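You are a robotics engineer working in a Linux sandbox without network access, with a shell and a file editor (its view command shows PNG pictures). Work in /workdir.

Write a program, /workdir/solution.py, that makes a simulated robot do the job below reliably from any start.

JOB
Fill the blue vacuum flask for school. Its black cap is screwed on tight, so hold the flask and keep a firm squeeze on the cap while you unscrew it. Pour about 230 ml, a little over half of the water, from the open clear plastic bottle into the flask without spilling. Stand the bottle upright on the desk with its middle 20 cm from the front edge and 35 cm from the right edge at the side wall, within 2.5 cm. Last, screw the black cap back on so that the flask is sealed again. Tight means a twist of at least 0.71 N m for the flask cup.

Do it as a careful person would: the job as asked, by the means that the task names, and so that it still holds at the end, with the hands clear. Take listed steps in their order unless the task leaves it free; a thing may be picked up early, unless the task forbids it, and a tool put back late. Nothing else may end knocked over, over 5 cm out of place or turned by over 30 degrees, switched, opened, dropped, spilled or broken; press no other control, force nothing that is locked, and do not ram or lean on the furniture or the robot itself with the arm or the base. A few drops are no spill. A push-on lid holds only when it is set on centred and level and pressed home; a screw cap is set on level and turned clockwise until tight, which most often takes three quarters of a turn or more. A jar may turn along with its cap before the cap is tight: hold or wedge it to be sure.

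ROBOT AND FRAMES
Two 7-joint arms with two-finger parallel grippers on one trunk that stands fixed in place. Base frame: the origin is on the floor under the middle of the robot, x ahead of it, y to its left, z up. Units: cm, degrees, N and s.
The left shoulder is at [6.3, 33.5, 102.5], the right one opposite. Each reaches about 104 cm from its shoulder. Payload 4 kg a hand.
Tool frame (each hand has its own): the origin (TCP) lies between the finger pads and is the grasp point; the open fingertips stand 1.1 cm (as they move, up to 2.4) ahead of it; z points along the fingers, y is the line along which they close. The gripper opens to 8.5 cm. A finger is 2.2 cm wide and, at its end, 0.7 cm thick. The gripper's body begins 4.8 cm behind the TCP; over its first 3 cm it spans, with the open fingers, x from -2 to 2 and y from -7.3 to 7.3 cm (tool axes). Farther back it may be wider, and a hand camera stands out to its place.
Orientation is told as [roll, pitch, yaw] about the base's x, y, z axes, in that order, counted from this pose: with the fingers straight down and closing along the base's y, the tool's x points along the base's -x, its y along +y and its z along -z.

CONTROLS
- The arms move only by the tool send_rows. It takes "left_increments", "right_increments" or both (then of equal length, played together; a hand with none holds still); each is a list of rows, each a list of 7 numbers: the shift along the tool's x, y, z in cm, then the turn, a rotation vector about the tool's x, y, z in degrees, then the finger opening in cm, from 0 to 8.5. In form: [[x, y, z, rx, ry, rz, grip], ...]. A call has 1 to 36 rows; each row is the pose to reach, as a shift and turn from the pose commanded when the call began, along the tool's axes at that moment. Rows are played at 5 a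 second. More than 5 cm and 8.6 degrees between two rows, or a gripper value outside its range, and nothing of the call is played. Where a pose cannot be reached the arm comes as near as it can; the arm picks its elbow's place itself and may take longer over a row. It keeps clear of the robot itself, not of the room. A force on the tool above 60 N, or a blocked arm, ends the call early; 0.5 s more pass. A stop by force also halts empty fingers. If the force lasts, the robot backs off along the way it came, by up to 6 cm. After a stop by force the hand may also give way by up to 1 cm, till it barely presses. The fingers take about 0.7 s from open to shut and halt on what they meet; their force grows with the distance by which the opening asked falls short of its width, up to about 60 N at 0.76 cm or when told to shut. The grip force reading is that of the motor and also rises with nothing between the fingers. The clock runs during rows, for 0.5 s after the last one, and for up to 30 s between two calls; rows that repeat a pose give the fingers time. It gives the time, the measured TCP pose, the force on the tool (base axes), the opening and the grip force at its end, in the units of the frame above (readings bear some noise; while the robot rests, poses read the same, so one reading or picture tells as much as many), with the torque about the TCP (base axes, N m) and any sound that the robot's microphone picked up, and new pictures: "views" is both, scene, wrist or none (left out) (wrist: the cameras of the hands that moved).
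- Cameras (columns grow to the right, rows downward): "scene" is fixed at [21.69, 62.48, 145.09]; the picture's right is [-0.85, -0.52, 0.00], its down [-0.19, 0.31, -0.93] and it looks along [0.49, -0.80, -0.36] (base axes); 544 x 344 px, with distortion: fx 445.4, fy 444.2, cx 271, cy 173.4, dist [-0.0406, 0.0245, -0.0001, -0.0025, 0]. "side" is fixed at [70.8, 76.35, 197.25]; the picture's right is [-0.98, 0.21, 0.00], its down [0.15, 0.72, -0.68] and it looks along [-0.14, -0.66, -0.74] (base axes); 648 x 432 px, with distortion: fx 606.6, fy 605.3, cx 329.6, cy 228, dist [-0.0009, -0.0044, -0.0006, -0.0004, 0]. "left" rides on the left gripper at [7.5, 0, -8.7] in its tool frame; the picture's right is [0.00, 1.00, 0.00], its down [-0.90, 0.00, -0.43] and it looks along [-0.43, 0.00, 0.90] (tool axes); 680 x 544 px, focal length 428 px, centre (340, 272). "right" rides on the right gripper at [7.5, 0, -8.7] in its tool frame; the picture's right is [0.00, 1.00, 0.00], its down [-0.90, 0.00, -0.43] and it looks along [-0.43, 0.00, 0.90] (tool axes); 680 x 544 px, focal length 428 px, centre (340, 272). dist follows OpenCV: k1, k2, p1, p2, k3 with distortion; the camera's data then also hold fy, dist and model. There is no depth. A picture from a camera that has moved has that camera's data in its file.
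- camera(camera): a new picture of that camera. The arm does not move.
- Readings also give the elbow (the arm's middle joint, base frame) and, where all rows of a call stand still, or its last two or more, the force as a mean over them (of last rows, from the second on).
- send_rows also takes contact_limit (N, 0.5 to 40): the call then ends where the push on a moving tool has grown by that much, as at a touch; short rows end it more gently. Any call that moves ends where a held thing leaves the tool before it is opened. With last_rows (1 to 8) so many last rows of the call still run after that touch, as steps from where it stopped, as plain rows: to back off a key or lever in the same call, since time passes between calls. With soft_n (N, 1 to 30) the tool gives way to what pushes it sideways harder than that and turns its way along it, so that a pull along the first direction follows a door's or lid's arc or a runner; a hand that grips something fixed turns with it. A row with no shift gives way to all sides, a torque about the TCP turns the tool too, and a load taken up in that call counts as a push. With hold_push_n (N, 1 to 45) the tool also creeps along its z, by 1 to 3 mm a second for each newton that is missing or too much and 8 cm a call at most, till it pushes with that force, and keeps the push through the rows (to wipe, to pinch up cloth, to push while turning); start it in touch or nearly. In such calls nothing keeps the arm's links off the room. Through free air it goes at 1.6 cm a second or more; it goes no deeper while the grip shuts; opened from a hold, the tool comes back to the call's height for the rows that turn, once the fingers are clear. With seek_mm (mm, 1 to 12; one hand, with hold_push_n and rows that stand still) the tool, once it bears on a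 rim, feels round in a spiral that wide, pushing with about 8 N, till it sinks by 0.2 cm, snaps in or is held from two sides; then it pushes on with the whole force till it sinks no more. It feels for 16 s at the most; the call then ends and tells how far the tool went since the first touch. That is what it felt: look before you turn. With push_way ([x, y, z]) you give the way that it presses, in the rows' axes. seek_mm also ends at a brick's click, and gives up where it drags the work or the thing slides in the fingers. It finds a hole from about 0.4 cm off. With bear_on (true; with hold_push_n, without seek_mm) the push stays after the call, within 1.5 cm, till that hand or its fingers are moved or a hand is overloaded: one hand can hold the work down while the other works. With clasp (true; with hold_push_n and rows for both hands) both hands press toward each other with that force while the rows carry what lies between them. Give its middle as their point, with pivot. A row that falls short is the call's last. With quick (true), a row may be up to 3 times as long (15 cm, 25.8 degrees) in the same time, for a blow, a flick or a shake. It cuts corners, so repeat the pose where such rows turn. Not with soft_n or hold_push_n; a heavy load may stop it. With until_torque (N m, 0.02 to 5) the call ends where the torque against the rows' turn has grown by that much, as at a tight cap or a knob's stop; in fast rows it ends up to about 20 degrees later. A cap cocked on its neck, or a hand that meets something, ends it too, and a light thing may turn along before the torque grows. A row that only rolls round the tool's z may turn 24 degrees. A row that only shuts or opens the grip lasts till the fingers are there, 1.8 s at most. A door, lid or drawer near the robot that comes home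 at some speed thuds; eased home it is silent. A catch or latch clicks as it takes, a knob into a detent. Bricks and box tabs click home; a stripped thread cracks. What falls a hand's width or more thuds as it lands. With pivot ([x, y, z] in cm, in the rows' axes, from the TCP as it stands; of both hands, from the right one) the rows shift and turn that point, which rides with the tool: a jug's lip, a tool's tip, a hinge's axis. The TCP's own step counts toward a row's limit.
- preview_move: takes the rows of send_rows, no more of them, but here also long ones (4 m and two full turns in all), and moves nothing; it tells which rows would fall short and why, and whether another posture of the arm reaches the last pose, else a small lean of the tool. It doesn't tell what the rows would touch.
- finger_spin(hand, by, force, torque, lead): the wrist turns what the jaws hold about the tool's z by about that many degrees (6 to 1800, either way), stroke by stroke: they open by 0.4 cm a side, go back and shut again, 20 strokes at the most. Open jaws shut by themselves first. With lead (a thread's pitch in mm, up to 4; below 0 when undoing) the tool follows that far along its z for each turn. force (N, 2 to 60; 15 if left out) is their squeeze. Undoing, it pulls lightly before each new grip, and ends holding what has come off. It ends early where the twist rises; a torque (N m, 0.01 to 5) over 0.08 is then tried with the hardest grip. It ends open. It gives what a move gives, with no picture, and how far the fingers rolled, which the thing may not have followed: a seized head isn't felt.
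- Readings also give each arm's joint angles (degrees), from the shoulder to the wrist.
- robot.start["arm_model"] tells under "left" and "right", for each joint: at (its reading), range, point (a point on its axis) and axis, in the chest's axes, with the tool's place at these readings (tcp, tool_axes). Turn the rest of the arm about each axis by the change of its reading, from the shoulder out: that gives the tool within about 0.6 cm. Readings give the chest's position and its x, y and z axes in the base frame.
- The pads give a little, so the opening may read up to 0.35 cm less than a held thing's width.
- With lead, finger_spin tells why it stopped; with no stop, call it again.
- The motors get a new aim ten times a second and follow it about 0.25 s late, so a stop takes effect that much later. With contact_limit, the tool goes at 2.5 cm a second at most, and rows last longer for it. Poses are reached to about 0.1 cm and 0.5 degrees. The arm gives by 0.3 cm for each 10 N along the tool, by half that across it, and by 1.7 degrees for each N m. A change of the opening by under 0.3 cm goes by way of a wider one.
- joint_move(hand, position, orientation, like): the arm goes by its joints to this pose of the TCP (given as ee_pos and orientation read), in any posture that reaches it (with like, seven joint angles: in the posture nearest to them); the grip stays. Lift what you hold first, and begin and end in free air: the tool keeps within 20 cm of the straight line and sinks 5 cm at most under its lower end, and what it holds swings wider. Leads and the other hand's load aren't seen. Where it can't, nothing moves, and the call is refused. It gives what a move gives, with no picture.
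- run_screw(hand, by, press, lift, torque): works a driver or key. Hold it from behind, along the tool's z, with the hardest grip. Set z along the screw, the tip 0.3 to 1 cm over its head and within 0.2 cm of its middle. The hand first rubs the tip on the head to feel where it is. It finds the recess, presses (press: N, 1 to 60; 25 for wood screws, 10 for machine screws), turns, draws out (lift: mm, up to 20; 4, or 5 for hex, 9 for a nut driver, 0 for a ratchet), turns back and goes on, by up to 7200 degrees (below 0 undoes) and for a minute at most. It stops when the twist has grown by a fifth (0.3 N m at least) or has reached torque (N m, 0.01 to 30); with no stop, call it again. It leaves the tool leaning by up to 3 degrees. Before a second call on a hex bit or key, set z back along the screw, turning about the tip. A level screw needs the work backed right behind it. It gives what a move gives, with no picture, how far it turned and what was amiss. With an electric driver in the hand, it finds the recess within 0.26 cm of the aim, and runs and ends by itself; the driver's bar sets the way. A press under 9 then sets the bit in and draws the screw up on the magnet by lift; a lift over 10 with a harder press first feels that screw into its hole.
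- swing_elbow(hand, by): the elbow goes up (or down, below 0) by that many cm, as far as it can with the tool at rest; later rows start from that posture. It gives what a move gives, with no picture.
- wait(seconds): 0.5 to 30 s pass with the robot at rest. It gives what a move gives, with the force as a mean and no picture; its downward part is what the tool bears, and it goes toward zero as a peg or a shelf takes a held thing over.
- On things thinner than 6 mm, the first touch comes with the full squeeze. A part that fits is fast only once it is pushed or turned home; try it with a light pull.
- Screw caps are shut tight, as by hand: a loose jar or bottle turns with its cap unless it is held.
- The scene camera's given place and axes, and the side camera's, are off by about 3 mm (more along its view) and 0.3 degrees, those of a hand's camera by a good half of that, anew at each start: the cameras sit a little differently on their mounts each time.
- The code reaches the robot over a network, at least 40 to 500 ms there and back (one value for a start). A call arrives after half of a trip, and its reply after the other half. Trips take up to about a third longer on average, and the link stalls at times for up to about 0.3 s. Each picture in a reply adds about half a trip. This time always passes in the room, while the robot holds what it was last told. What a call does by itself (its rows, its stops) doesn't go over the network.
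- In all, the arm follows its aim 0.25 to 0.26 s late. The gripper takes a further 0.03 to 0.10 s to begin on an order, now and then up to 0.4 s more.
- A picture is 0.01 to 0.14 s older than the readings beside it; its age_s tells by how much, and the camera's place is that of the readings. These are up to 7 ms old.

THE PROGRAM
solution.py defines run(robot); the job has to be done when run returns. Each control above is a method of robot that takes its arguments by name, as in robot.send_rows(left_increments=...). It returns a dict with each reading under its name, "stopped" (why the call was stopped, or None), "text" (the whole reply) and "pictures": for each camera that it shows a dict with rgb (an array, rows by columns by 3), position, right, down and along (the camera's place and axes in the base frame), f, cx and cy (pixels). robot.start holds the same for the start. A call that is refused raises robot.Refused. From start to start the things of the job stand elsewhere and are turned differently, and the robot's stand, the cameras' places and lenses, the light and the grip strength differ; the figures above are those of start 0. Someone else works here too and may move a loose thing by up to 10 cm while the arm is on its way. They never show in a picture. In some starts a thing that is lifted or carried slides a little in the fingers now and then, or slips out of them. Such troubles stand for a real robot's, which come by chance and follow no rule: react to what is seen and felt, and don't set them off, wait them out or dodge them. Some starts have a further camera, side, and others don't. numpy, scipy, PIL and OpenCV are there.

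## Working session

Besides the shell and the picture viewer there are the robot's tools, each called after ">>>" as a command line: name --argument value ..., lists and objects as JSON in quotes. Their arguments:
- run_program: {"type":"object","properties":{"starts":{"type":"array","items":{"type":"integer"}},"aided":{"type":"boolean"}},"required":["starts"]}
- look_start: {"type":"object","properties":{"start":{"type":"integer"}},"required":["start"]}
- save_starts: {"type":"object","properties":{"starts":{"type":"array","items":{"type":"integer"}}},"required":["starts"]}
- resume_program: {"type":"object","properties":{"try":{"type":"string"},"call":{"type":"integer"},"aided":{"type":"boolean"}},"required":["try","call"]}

Start 0 reads:
t: 0.0
left_ee_pos: [33.97, 16.14, 124.4]
left_orientation: [0.0, 0.0, 0.0]
left_force: [0.2, 0.4, 0.4]
left_torque: [0.01, 0.02, 0.05]
left_finger_gap: 8.53
left_finger_force: 0.0
left_joint angles: [30.0, 4.3, -0.9, 65.3, 0.1, 110.3, 149.1]
left_elbow: [9.2, 31.84, 144.45]
right_ee_pos: [34.44, -15.2, 124.38]
right_orientation: [0.0, 0.0, 0.0]
right_force: [-0.1, 0.7, 0.0]
right_torque: [0.01, -0.02, -0.04]
right_finger_gap: 8.51
right_finger_force: 0.0
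right_joint angles: [29.4, 5.7, -2.9, 63.9, 0.3, 110.5, 147.8]
right_elbow: [9.87, -31.36, 144.02]
chest position: [0.01, -0.01, 102.46]
chest axes: [[1.0, -0.0002, 0.0], [0.0002, 1.0, 0.0], [0.0, 0.0, 1.0]]
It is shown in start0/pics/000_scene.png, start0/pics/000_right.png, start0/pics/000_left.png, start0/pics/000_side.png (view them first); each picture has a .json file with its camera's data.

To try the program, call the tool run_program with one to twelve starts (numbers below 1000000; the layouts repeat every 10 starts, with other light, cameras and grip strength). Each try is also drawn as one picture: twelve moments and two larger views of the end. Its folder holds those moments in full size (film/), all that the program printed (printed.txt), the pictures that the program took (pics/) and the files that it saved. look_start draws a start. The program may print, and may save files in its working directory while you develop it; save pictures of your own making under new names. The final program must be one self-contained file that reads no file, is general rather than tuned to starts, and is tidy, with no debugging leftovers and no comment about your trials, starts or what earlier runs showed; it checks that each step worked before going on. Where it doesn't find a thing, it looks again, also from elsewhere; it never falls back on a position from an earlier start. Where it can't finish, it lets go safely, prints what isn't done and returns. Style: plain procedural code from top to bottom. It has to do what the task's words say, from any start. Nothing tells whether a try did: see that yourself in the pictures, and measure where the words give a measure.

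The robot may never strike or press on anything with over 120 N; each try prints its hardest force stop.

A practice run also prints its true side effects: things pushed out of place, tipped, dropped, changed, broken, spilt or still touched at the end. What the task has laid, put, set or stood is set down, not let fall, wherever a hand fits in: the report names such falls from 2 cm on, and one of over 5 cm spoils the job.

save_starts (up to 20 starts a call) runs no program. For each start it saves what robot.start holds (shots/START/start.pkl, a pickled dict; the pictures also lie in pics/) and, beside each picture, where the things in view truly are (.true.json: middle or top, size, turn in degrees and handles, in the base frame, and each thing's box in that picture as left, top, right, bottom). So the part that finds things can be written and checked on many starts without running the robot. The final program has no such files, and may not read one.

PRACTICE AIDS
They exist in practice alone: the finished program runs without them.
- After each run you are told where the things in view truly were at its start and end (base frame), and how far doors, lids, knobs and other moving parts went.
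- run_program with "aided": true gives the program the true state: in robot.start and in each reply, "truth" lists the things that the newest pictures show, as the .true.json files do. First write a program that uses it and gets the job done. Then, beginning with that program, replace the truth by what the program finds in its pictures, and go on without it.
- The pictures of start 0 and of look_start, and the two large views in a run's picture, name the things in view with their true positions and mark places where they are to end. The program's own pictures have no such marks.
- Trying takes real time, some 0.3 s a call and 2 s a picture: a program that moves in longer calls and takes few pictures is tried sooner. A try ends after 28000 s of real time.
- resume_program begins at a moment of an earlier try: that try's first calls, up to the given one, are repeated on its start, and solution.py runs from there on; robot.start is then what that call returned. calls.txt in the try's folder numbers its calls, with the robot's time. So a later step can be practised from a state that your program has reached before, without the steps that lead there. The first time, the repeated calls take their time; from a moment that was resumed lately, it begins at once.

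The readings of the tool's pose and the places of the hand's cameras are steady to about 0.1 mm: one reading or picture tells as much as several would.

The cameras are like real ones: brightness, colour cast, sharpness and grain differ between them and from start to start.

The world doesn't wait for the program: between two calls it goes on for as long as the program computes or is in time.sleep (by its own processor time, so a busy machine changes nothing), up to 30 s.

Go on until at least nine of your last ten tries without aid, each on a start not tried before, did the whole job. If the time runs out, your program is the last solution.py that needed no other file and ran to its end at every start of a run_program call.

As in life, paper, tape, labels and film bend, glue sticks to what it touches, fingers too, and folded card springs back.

```bash
cd /workdir; ls -laR . | head -50; for f in start0/pics/*.json; do echo $f; cat $f; echo; done; nproc; free -g; python3 -V
```

```text
.:
total 16
drwxr-xr-x  4 agent agent 4096 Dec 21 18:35 .
drwxr-xr-x 22 root  root  4096 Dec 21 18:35 ..
drwxr-xr-x  2 agent agent 4096 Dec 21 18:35 pics
drwxr-xr-x  3 agent agent 4096 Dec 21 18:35 start0

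./pics:
total 8
drwxr-xr-x 2 agent agent 4096 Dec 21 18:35 .
drwxr-xr-x 4 agent agent 4096 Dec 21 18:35 ..

./start0:
total 12
drwxr-xr-x 3 agent agent 4096 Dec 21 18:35 .
drwxr-xr-x 4 agent agent 4096 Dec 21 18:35 ..
drwxr-xr-x 2 agent agent 4096 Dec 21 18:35 pics

./start0/pics:
total 1368
drwxr-xr-x 2 agent agent   4096 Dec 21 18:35 .
drwxr-xr-x 3 agent agent   4096 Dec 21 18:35 ..
-rw-r--r-- 1 agent agent    191 Jan  1  1970 000_left.json
-rw-r--r-- 1 agent agent 394062 Jan  1  1970 000_left.png
-rw-r--r-- 1 agent agent    193 Jan  1  1970 000_right.json
-rw-r--r-- 1 agent agent 416684 Jan  1  1970 000_right.png
-rw-r--r-- 1 agent agent    276 Jan  1  1970 000_scene.json
-rw-r--r-- 1 agent agent 223130 Jan  1  1970 000_scene.png
-rw-r--r-- 1 agent agent    276 Jan  1  1970 000_side.json
-rw-r--r-- 1 agent agent 335264 Jan  1  1970 000_side.png
start0/pics/000_left.json
{"position": [26.4, 16.14, 133.11], "right": [0.0002, 1.0, 0.0001], "down": [0.9023, -0.0003, 0.4311], "along": [0.4311, 0.0001, -0.9023], "f": 427.6, "cx": 340.0, "cy": 272.0, "age_s": 0.04}
start0/pics/000_right.json
{"position": [26.91, -15.16, 133.0], "right": [0.0001, 1.0, 0.0003], "down": [0.9025, -0.0001, 0.4307], "along": [0.4307, 0.0002, -0.9025], "f": 427.6, "cx": 340.0, "cy": 272.0, "age_s": 0.023}
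start0/pics/000_scene.json
{"position": [21.69, 62.48, 145.09], "right": [-0.8536, -0.5209, 0.0], "down": [-0.1876, 0.3075, -0.9329], "along": [0.486, -0.7963, -0.3602], "f": 445.4, "cx": 271.0, "cy": 173.4, "fy": 444.2, "dist": [-0.0406, 0.0245, -0.0001, -0.0025, 0], "model": "radial", "age_s": 0.056}
start0/pics/000_side.json
{"position": [70.8, 76.35, 197.25], "right": [-0.9777, 0.2098, 0.0], "down": [0.1548, 0.7212, -0.6752], "along": [-0.1417, -0.6602, -0.7376], "f": 606.6, "cx": 329.6, "cy": 228.0, "fy": 605.3, "dist": [-0.0009, -0.0044, -0.0006, -0.0004, 0], "model": "radial", "age_s": 0.068}
2
               total        used        free      shared  buff/cache   available
Mem:               3           0           3           0           0           3
Swap:              0           0           0
Python 3.13.15
```

View /workdir/start0/pics/000_scene.png

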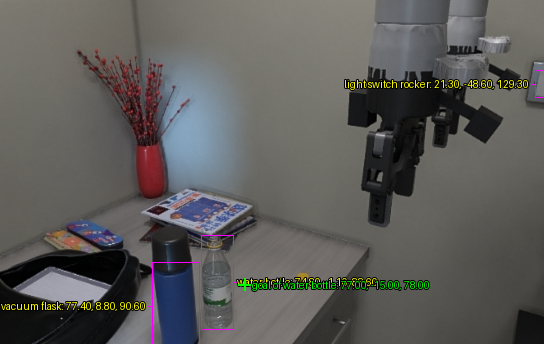

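View /workdir/start0/pics/000_side.png

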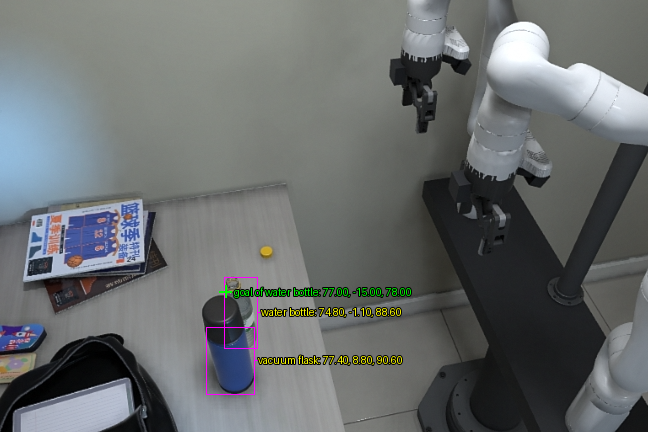

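View /workdir/start0/pics/000_left.png

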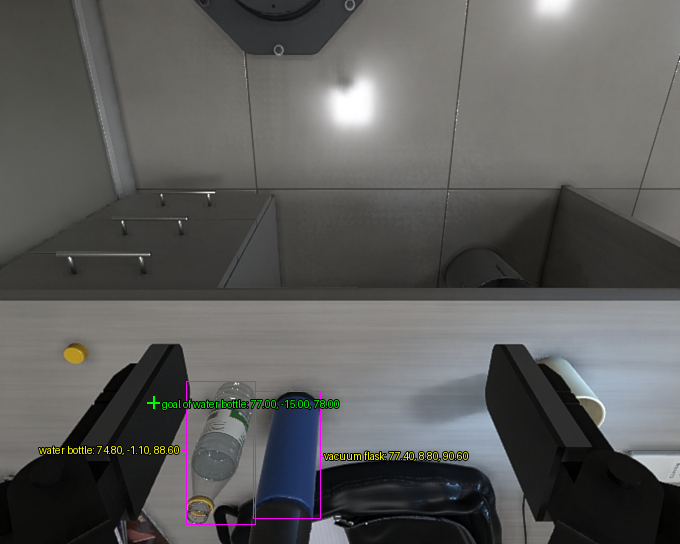

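View /workdir/start0/pics/000_right.png

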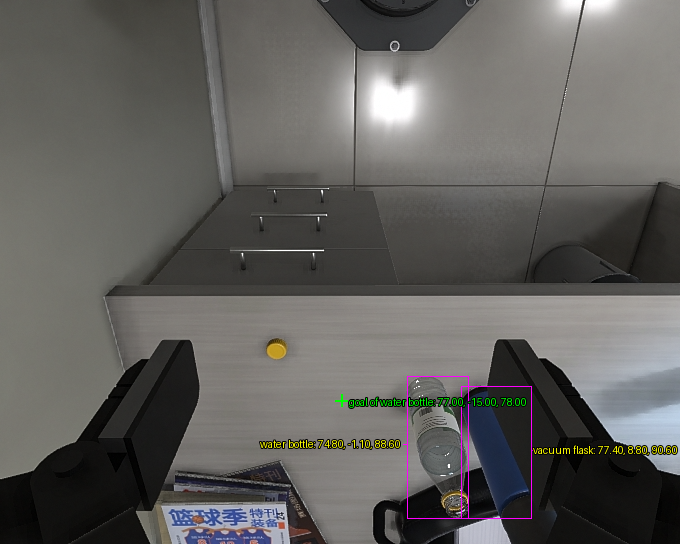

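>>> save_starts --starts '[0,1,2,3,4,5,6,7,8,9,10,11,12,13,14,15,16,17,18,19]'

```text
shots/0: start.pkl, pics/000_scene.true.json, pics/000_right.true.json, pics/000_left.true.json, pics/000_side.true.json
shots/1: start.pkl, pics/000_scene.true.json, pics/000_right.true.json, pics/000_left.true.json, pics/000_side.true.json
shots/2: start.pkl, pics/000_scene.true.json, pics/000_right.true.json, pics/000_left.true.json, pics/000_side.true.json
shots/3: start.pkl, pics/000_scene.true.json, pics/000_right.true.json, pics/000_left.true.json, pics/000_side.true.json
shots/4: start.pkl, pics/000_scene.true.json, pics/000_right.true.json, pics/000_left.true.json, pics/000_side.true.json
shots/5: start.pkl, pics/000_scene.true.json, pics/000_right.true.json, pics/000_left.true.json, pics/000_side.true.json
shots/6: start.pkl, pics/000_scene.true.json, pics/000_right.true.json, pics/000_left.true.json, pics/000_side.true.json
shots/7: start.pkl, pics/000_scene.true.json, pics/000_right.true.json, pics/000_left.true.json, pics/000_side.true.json
shots/8: start.pkl, pics/000_scene.true.json, pics/000_right.true.json, pics/000_left.true.json, pics/000_side.true.json
shots/9: start.pkl, pics/000_scene.true.json, pics/000_right.true.json, pics/000_left.true.json, pics/000_side.true.json
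shots/10: start.pkl, pics/000_scene.true.json, pics/000_right.true.json, pics/000_left.true.json, pics/000_side.true.json
shots/11: start.pkl, pics/000_scene.true.json, pics/000_right.true.json, pics/000_left.true.json, pics/000_side.true.json
shots/12: start.pkl, pics/000_scene.true.json, pics/000_right.true.json, pics/000_left.true.json, pics/000_side.true.json
shots/13: start.pkl, pics/000_scene.true.json, pics/000_right.true.json, pics/000_left.true.json, pics/000_side.true.json
shots/14: start.pkl, pics/000_scene.true.json, pics/000_right.true.json, pics/000_left.true.json, pics/000_side.true.json
shots/15: start.pkl, pics/000_scene.true.json, pics/000_right.true.json, pics/000_left.true.json, pics/000_side.true.json
shots/16: start.pkl, pics/000_scene.true.json, pics/000_right.true.json, pics/000_left.true.json, pics/000_side.true.json
shots/17: start.pkl, pics/000_scene.true.json, pics/000_right.true.json, pics/000_left.true.json, pics/000_side.true.json
shots/18: start.pkl, pics/000_scene.true.json, pics/000_right.true.json, pics/000_left.true.json, pics/000_side.true.json
shots/19: start.pkl, pics/000_scene.true.json, pics/000_right.true.json, pics/000_left.true.json, pics/000_side.true.json
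```

```bash
cd /workdir; ls shots/0 shots/0/pics; cat shots/0/pics/*.true.json; python3 - <<'E'
import pickle, numpy as np
s=pickle.load(open('shots/0/start.pkl','rb'))
for k,v in s.items():
    if k=='pictures':
        for c,p in v.items(): print(c,{a:(b if a!='rgb' else b.shape) for a,b in p.items()})
    else: print(k,repr(v))
E
pip list 2>/dev/null
```

```text
shots/0:
pics
start.pkl

shots/0/pics:
000_left.json
000_left.png
000_left.true.json
000_right.json
000_right.png
000_right.true.json
000_scene.json
000_scene.png
000_scene.true.json
000_side.json
000_side.png
000_side.true.json
{"time_s": 0.0, "things": [{"name": "vacuum flask", "centre": [77.4, 8.8, 90.6], "size": [7.6, 7.6, 25.3], "yaw": 146.0, "tilt": 0, "foot_top_z": [78.0, 103.3], "box": [253, 391, 320, 518]}, {"name": "water bottle", "centre": [74.8, -1.1, 88.6], "size": [6.4, 6.4, 21.3], "yaw": -179.0, "tilt": 0, "foot_top_z": [78.0, 99.3], "box": [186, 381, 255, 524]}, {"name": "desk front strip", "top": [70.5, 19.0, 78.0], "size": [124.0, 25.0], "yaw": -90.0}, {"name": "light switch rocker", "centre": [21.3, -48.6, 129.3], "handles": [[21.3, -48.7, 127.3]], "moves": "turns", "axis": [-1.0, 0.0, 0.0], "pivot": [21.3, -48.7, 129.3], "now": 7.0, "shut_open": [-7.0, 7.0]}]}{"time_s": 0.0, "things": [{"name": "vacuum flask", "centre": [77.4, 8.8, 90.6], "size": [7.6, 7.6, 25.3], "yaw": 146.0, "tilt": 0, "foot_top_z": [78.0, 103.3], "box": [461, 386, 531, 518]}, {"name": "water bottle", "centre": [74.8, -1.1, 88.6], "size": [6.4, 6.4, 21.3], "yaw": -179.0, "tilt": 0, "foot_top_z": [78.0, 99.3], "box": [407, 376, 468, 518]}, {"name": "desk front strip", "top": [70.5, 19.0, 78.0], "size": [124.0, 25.0], "yaw": -90.0}, {"name": "light switch rocker", "centre": [21.3, -48.6, 129.3], "handles": [[21.3, -48.7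, 127.3]], "moves": "turns", "axis": [-1.0, 0.0, 0.0], "pivot": [21.3, -48.7, 129.3], "now": 7.0, "shut_open": [-7.0, 7.0]}]}{"time_s": 0.0, "things": [{"name": "vacuum flask", "centre": [77.4, 8.8, 90.6], "size": [7.6, 7.6, 25.3], "yaw": 146.0, "tilt": 0, "foot_top_z": [78.0, 103.3], "box": [152, 262, 199, 350]}, {"name": "water bottle", "centre": [74.8, -1.1, 88.6], "size": [6.4, 6.4, 21.3], "yaw": -179.0, "tilt": 0, "foot_top_z": [78.0, 99.3], "box": [201, 235, 233, 329]}, {"name": "desk front strip", "top": [70.5, 19.0, 78.0], "size": [124.0, 25.0], "yaw": -90.0}, {"name": "light switch rocker", "centre": [21.3, -48.6, 129.3], "handles": [[21.3, -48.7, 127.3]], "moves": "turns", "axis": [-1.0, 0.0, 0.0], "pivot": [21.3, -48.7, 129.3], "now": 7.0, "shut_open": [-7.0, 7.0], "box": [535, 70, 547, 97]}]}{"time_s": 0.0, "things": [{"name": "vacuum flask", "centre": [77.4, 8.8, 90.6], "size": [7.6, 7.6, 25.3], "yaw": 146.0, "tilt": 0, "foot_top_z": [78.0, 103.3], "box": [206, 327, 254, 394]}, {"name": "water bottle", "centre": [74.8, -1.1, 88.6], "size": [6.4, 6.4, 21.3], "yaw": -179.0, "tilt": 0, "foot_top_z": [78.0, 99.3], "box": [224, 277, 257, 348]}, {"name": "desk front strip", "top": [70.5, 19.0, 78.0], "size": [124.0, 25.0], "yaw": -90.0}, {"name": "light switch rocker", "centre": [21.3, -48.6, 129.3], "handles": [[21.3, -48.7, 127.3]], "moves": "turns", "axis": [-1.0, 0.0, 0.0], "pivot": [21.3, -48.7, 129.3], "now": 7.0, "shut_open": [-7.0, 7.0]}]}stopped None
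text 't: 0.0\nleft_ee_pos: [33.97, 16.14, 124.4]\nleft_orientation: [0.0, 0.0, 0.0]\nleft_force: [0.2, 0.4, 0.4]\nleft_torque: [0.01, 0.02, 0.05]\nleft_finger_gap: 8.53\nleft_finger_force: 0.0\nleft_joint angles: [30.0, 4.3, -0.9, 65.3, 0.1, 110.3, 149.1]\nleft_elbow: [9.2, 31.84, 144.45]\nright_ee_pos: [34.44, -15.2, 124.38]\nright_orientation: [0.0, 0.0, 0.0]\nright_force: [-0.1, 0.7, 0.0]\nright_torque: [0.01, -0.02, -0.04]\nright_finger_gap: 8.51\nright_finger_force: 0.0\nright_joint angles: [29.4, 5.7, -2.9, 63.9, 0.3, 110.5, 147.8]\nright_elbow: [9.87, -31.36, 144.02]\nchest position: [0.01, -0.01, 102.46]\nchest axes: [[1.0, -0.0002, 0.0], [0.0002, 1.0, 0.0], [0.0, 0.0, 1.0]]'
t 0.0
left_ee_pos [33.97, 16.14, 124.4]
left_orientation [0.0, 0.0, 0.0]
left_force [0.2, 0.4, 0.4]
left_torque [0.01, 0.02, 0.05]
left_finger_gap 8.53
left_finger_force 0.0
left_joint angles [30.0, 4.3, -0.9, 65.3, 0.1, 110.3, 149.1]
left_elbow [9.2, 31.84, 144.45]
right_ee_pos [34.44, -15.2, 124.38]
right_orientation [0.0, 0.0, 0.0]
right_force [-0.1, 0.7, 0.0]
right_torque [0.01, -0.02, -0.04]
right_finger_gap 8.51
right_finger_force 0.0
right_joint angles [29.4, 5.7, -2.9, 63.9, 0.3, 110.5, 147.8]
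right_elbow [9.87, -31.36, 144.02]
chest position [0.01, -0.01, 102.46]
chest axes [[1.0, -0.0002, 0.0], [0.0002, 1.0, 0.0], [0.0, 0.0, 1.0]]
scene {'position': array([ 21.69,  62.48, 145.09]), 'right': array([-0.8536, -0.5209,  0.    ]), 'down': array([-0.1876,  0.3075, -0.9329]), 'along': array([ 0.486 , -0.7963, -0.3602]), 'f': 445.4, 'cx': 271.0, 'cy': 173.4, 'fy': 444.2, 'dist': array([-0.0406,  0.0245, -0.0001, -0.0025,  0.    ]), 'model': 'radial', 'age_s': 0.056, 'rgb': (344, 544, 3)}
right {'position': array([ 26.91, -15.16, 133.  ]), 'right': array([1.e-04, 1.e+00, 3.e-04]), 'down': array([ 9.025e-01, -1.000e-04,  4.307e-01]), 'along': array([ 4.307e-01,  2.000e-04, -9.025e-01]), 'f': 427.6, 'cx': 340.0, 'cy': 272.0, 'age_s': 0.023, 'rgb': (544, 680, 3)}
left {'position': array([ 26.4 ,  16.14, 133.11]), 'right': array([2.e-04, 1.e+00, 1.e-04]), 'down': array([ 9.023e-01, -3.000e-04,  4.311e-01]), 'along': array([ 4.311e-01,  1.000e-04, -9.023e-01]), 'f': 427.6, 'cx': 340.0, 'cy': 272.0, 'age_s': 0.04, 'rgb': (544, 680, 3)}
side {'position': array([ 70.8 ,  76.35, 197.25]), 'right': array([-0.9777,  0.2098,  0.    ]), 'down': array([ 0.1548,  0.7212, -0.6752]), 'along': array([-0.1417, -0.6602, -0.7376]), 'f': 606.6, 'cx': 329.6, 'cy': 228.0, 'fy': 605.3, 'dist': array([-0.0009, -0.0044, -0.0006, -0.0004,  0.    ]), 'model': 'radial', 'age_s': 0.068, 'rgb': (432, 648, 3)}
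arm_model {'left': {'at': [30.04, 4.35, -0.89, 65.34, 0.07, 110.31, 149.11], 'range': [[-175.0, 175.0], [-126.0, 126.0], [-175.0, 175.0], [2.0, 145.0], [-175.0, 175.0], [-117.0, 117.0], [-175.0, 175.0]], 'point': [[6.0, 33.0, -12.84], [6.27, 33.47, 0.0], [7.97, 33.22, 20.98], [9.02, 31.87, 41.96], [25.47, 21.29, 49.19], [33.98, 16.17, 52.87], [33.97, 16.16, 36.13]], 'axis': [[0.0, 0.0, -1.0], [0.5006, 0.8657, 0.0], [0.0656, -0.0379, 0.9971], [0.514, 0.8578, -0.0012], [0.8047, -0.4816, 0.3472], [0.5136, 0.858, -0.0001], [0.0, -0.0001, -1.0]], 'slides': [False, False, False, False, False, False, False], 'tcp': [33.97, 16.15, 21.92], 'tool_axes': [[-1.0, 0.0002, 0.0], [0.0002, 1.0, -0.0001], [0.0, -0.0001, -1.0]]}, 'right': {'at': [29.42, 5.67, -2.91, 63.86, 0.3, 110.47, 147.79], 'range': [[-175.0, 175.0], [-126.0, 126.0], [-175.0, 175.0], [2.0, 145.0], [-175.0, 175.0], [-117.0, 117.0], [-175.0, 175.0]], 'point': [[6.0, -33.0, -12.84], [6.26, -33.47, 0.0], [8.39, -33.0, 20.93], [9.86, -31.44, 41.87], [26.04, -20.5, 49.16], [34.43, -15.19, 52.87], [34.42, -15.18, 36.12]], 'axis': [[0.0, 0.0, 1.0], [-0.4912, 0.871, 0.0], [-0.0861, -0.0486, -0.9951], [-0.5345, 0.8451, 0.005], [-0.7927, -0.4993, -0.3497], [-0.533, 0.8461, 0.0], [0.0001, 0.0, 1.0]], 'slides': [False, False, False, False, False, False, False], 'tcp': [34.42, -15.18, 21.92], 'tool_axes': [[-1.0, 0.0001, 0.0001], [0.0001, 1.0, 0.0], [-0.0001, 0.0, -1.0]]}}
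```

```bash
cd /workdir; python3 - <<'E'
import pickle, numpy as np, json, glob
from PIL import Image
for i in range(20):
    s=pickle.load(open(f'shots/{i}/start.pkl','rb'))
    T={}
    for f in glob.glob(f'shots/{i}/pics/*.true.json'):
        for t in json.load(open(f))['things']: T[t['name']]=t
    print(i,list(s['pictures']),s['left_ee_pos'],s['right_ee_pos'],s['chest position'])
    for n,t in T.items():
        print('    ',n,t.get('centre',t.get('top')),t.get('size'),t.get('yaw'))
for cam in ['scene','right','left']:
    ims=[Image.open(f'shots/{i}/pics/000_{cam}.png') for i in range(12)]
    w,h=ims[0].size
    M=Image.new('RGB',(w*3,h*4))
    for i,im in enumerate(ims): M.paste(im,((i%3)*w,(i//3)*h))
    M.save(f'pics/m_{cam}.png')
E
```

```text
0 ['scene', 'right', 'left', 'side'] [33.97, 16.14, 124.4] [34.44, -15.2, 124.38] [0.01, -0.01, 102.46]
     vacuum flask [77.4, 8.8, 90.6] [7.6, 7.6, 25.3] 146.0
     water bottle [74.8, -1.1, 88.6] [6.4, 6.4, 21.3] -179.0
     desk front strip [70.5, 19.0, 78.0] [124.0, 25.0] -90.0
     light switch rocker [21.3, -48.6, 129.3] None None
1 ['scene', 'right', 'left', 'side'] [37.16, 5.97, 124.41] [31.96, -19.82, 124.39] [-0.01, 0.0, 102.49]
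     vacuum flask [60.0, -3.9, 90.6] [7.6, 7.6, 25.3] -22.0
     water bottle [54.6, -23.1, 88.6] [6.4, 6.4, 21.3] -8.0
     desk front strip [60.5, 14.0, 78.0] [124.0, 25.0] -90.0
     flask cup [60.0, -3.9, 101.2] [7.4, 7.2, 6.6] -22.0
2 ['scene', 'right', 'left', 'side'] [36.46, 9.22, 124.38] [30.44, -22.12, 124.39] [0.01, -0.0, 102.48]
     vacuum flask [61.1, -15.1, 90.6] [7.6, 7.6, 25.3] -99.0
     water bottle [80.2, -2.5, 88.6] [6.4, 6.4, 21.3] -173.0
     desk front strip [70.5, 19.0, 78.0] [124.0, 25.0] -90.0
     light switch rocker [21.3, -48.6, 129.3] None None
     second light switch rocker [18.6, -48.6, 129.3] None None
     flask cup [61.1, -15.1, 101.2] [7.4, 7.2, 6.6] -99.0
3 ['scene', 'right', 'left', 'side'] [33.88, 16.32, 124.39] [34.64, -14.68, 124.39] [0.01, -0.01, 102.47]
     vacuum flask [77.6, 15.9, 90.6] [7.6, 7.6, 25.3] 110.0
     water bottle [74.7, -26.4, 88.6] [6.4, 6.4, 21.3] 44.0
     desk front strip [65.5, 19.0, 78.0] [124.0, 25.0] -90.0
     light switch rocker [16.3, -48.6, 129.3] None None
     second light switch rocker [13.6, -48.6, 129.3] None None
4 ['scene', 'right', 'left', 'side'] [30.74, 21.68, 124.39] [37.21, -5.51, 124.4] [-0.01, 0.02, 102.47]
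     vacuum flask [64.1, 21.8, 90.6] [7.6, 7.6, 25.3] 46.0
     water bottle [56.3, 5.6, 88.6] [6.4, 6.4, 21.3] 119.0
     desk front strip [65.5, 14.0, 78.0] [124.0, 25.0] -90.0
     flask cup [64.1, 21.8, 101.2] [7.4, 7.2, 6.6] 46.0
5 ['scene', 'right', 'left', 'side'] [32.68, 18.67, 124.4] [37.18, -5.81, 124.41] [-0.01, -0.01, 102.47]
     vacuum flask [76.6, 22.0, 90.6] [7.6, 7.6, 25.3] -154.0
     water bottle [70.5, 6.4, 88.6] [6.4, 6.4, 21.3] 62.0
     desk front strip [65.5, 19.0, 78.0] [124.0, 25.0] -90.0
6 ['scene', 'right', 'left', 'side'] [31.85, 20.0, 124.41] [36.43, -9.36, 124.4] [-0.01, -0.01, 102.49]
     vacuum flask [54.9, 21.0, 90.6] [7.6, 7.6, 25.3] 104.0
     water bottle [54.7, -16.7, 88.6] [6.4, 6.4, 21.3] 155.0
     desk front strip [60.5, 19.0, 78.0] [124.0, 25.0] -90.0
     flask cup [54.9, 21.0, 101.2] [7.4, 7.2, 6.6] 104.0
7 ['scene', 'right', 'left', 'side'] [29.92, 34.93, 124.41] [37.52, -2.75, 124.44] [0.01, -0.01, 102.47]
     vacuum flask [62.7, 41.0, 90.6] [7.6, 7.6, 25.3] 46.0
     water bottle [74.3, 21.8, 88.6] [6.4, 6.4, 21.3] 113.0
     desk front strip [65.5, 19.0, 78.0] [124.0, 25.0] -90.0
     flask cup [62.7, 41.0, 101.2] [7.4, 7.2, 6.6] 46.0
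8 ['scene', 'right', 'left', 'side'] [32.59, 18.77, 124.39] [36.26, -9.97, 124.4] [0.01, -0.0, 102.47]
     vacuum flask [71.3, 16.0, 90.6] [7.6, 7.6, 25.3] -122.0
     water bottle [63.5, -16.7, 88.6] [6.4, 6.4, 21.3] 144.0
     desk front strip [65.5, 19.0, 78.0] [124.0, 25.0] -90.0
     flask cup [71.3, 16.0, 101.2] [7.4, 7.2, 6.6] -122.0
9 ['scene', 'right', 'left', 'side'] [30.35, 22.23, 124.4] [36.33, -9.76, 124.41] [0.0, -0.0, 102.48]
     vacuum flask [71.8, 26.0, 90.6] [7.6, 7.6, 25.3] 25.0
     water bottle [61.2, -5.2, 88.6] [6.4, 6.4, 21.3] -121.0
     desk front strip [60.5, 19.0, 78.0] [124.0, 25.0] -90.0
10 ['scene', 'right', 'left', 'side'] [34.33, 15.34, 124.39] [36.0, -10.81, 124.4] [-0.02, -0.01, 102.49]
     vacuum flask [77.4, 8.8, 90.6] [7.6, 7.6, 25.3] 146.0
     water bottle [74.8, -1.1, 88.6] [6.4, 6.4, 21.3] -179.0
     desk front strip [70.5, 19.0, 78.0] [124.0, 25.0] -90.0
     light switch rocker [21.3, -48.6, 129.3] None None
     second light switch rocker [18.6, -48.6, 129.3] None None
11 ['scene', 'right', 'left', 'side'] [35.81, 11.46, 124.39] [29.44, -23.44, 124.4] [-0.0, -0.0, 102.47]
     vacuum flask [60.0, -3.9, 90.6] [7.6, 7.6, 25.3] -22.0
     water bottle [54.6, -23.1, 88.6] [6.4, 6.4, 21.3] -8.0
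     desk front strip [60.5, 14.0, 78.0] [124.0, 25.0] -90.0
     light switch rocker [11.3, -53.6, 129.3] None None
     flask cup [60.0, -3.9, 101.2] [7.4, 7.2, 6.6] -22.0
     second light switch rocker [8.6, -53.6, 129.3] None None
12 ['scene', 'right', 'left', 'side'] [37.32, 4.72, 124.41] [32.75, -18.55, 124.42] [-0.01, -0.0, 102.46]
     vacuum flask [61.1, -15.1, 90.6] [7.6, 7.6, 25.3] -99.0
     water bottle [80.2, -2.5, 88.6] [6.4, 6.4, 21.3] -173.0
     desk front strip [70.5, 19.0, 78.0] [124.0, 25.0] -90.0
     light switch rocker [21.3, -48.6, 129.3] None None
     second light switch rocker [18.6, -48.6, 129.3] None None
     flask cup [61.1, -15.1, 101.2] [7.4, 7.2, 6.6] -99.0
13 ['scene', 'right', 'left', 'side'] [31.15, 57.37, 124.4] [36.03, -10.77, 124.4] [0.01, 0.0, 102.48]
     vacuum flask [77.6, 15.9, 90.6] [7.6, 7.6, 25.3] 110.0
     water bottle [74.7, -26.4, 88.6] [6.4, 6.4, 21.3] 44.0
     desk front strip [65.5, 19.0, 78.0] [124.0, 25.0] -90.0
     light switch rocker [16.3, -48.6, 129.3] None None
     second light switch rocker [13.6, -48.6, 129.3] None None
14 ['scene', 'right', 'left', 'side'] [30.78, 21.62, 126.91] [37.02, -6.62, 124.41] [0.02, 0.01, 102.48]
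     vacuum flask [64.1, 21.8, 90.6] [7.6, 7.6, 25.3] 46.0
     water bottle [56.3, 5.6, 88.6] [6.4, 6.4, 21.3] 119.0
     desk front strip [65.5, 14.0, 78.0] [124.0, 25.0] -90.0
     flask cup [64.1, 21.8, 101.2] [7.4, 7.2, 6.6] 46.0
15 ['scene', 'right', 'left', 'side'] [30.91, 21.5, 124.37] [36.45, -9.24, 124.42] [-0.01, -0.01, 102.48]
     vacuum flask [76.6, 22.0, 90.6] [7.6, 7.6, 25.3] -154.0
     water bottle [70.5, 6.4, 88.6] [6.4, 6.4, 21.3] 62.0
     desk front strip [65.5, 19.0, 78.0] [124.0, 25.0] -90.0
     light switch rocker [16.3, -48.6, 129.3] None None
16 ['scene', 'right', 'left', 'side'] [33.42, 17.26, 126.63] [35.28, -13.1, 124.4] [0.01, -0.02, 102.48]
     vacuum flask [54.9, 21.0, 90.6] [7.6, 7.6, 25.3] 104.0
     water bottle [54.7, -16.7, 88.6] [6.4, 6.4, 21.3] 155.0
     desk front strip [60.5, 19.0, 78.0] [124.0, 25.0] -90.0
     flask cup [54.9, 21.0, 101.2] [7.4, 7.2, 6.6] 104.0
     light switch rocker [11.3, -48.6, 129.3] None None
17 ['scene', 'right', 'left', 'side'] [25.64, 27.55, 127.44] [49.9, -33.52, 112.97] [0.01, 0.01, 102.48]
     vacuum flask [62.7, 41.0, 90.6] [7.6, 7.6, 25.3] 47.0
     water bottle [74.3, 21.8, 88.6] [6.4, 6.4, 21.3] 114.0
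     desk front strip [65.5, 19.0, 78.0] [124.0, 25.0] -90.0
     lid [61.0, -25.0, 78.6] [3.2, 3.2, 1.3] -90.0
     light switch rocker [16.4, -48.6, 129.3] None None
     second light switch rocker [13.7, -48.6, 129.3] None None
18 ['scene', 'right', 'left', 'side'] [32.78, 18.48, 124.39] [35.33, -12.98, 127.13] [-0.01, 0.0, 102.49]
     vacuum flask [71.3, 16.0, 90.6] [7.6, 7.6, 25.3] -122.0
     water bottle [63.5, -16.7, 88.6] [6.4, 6.4, 21.3] 144.0
     desk front strip [65.5, 19.0, 78.0] [124.0, 25.0] -90.0
     light switch rocker [16.3, -48.6, 129.3] None None
     second light switch rocker [13.6, -48.6, 129.3] None None
     flask cup [71.3, 16.0, 101.2] [7.4, 7.2, 6.6] -122.0
19 ['scene', 'right', 'left', 'side'] [32.68, 18.66, 124.41] [36.19, -10.27, 124.4] [0.0, 0.01, 102.49]
     vacuum flask [71.8, 26.0, 90.6] [7.6, 7.6, 25.3] 25.0
     water bottle [61.2, -5.2, 88.6] [6.4, 6.4, 21.3] -121.0
     desk front strip [60.5, 19.0, 78.0] [124.0, 25.0] -90.0
```

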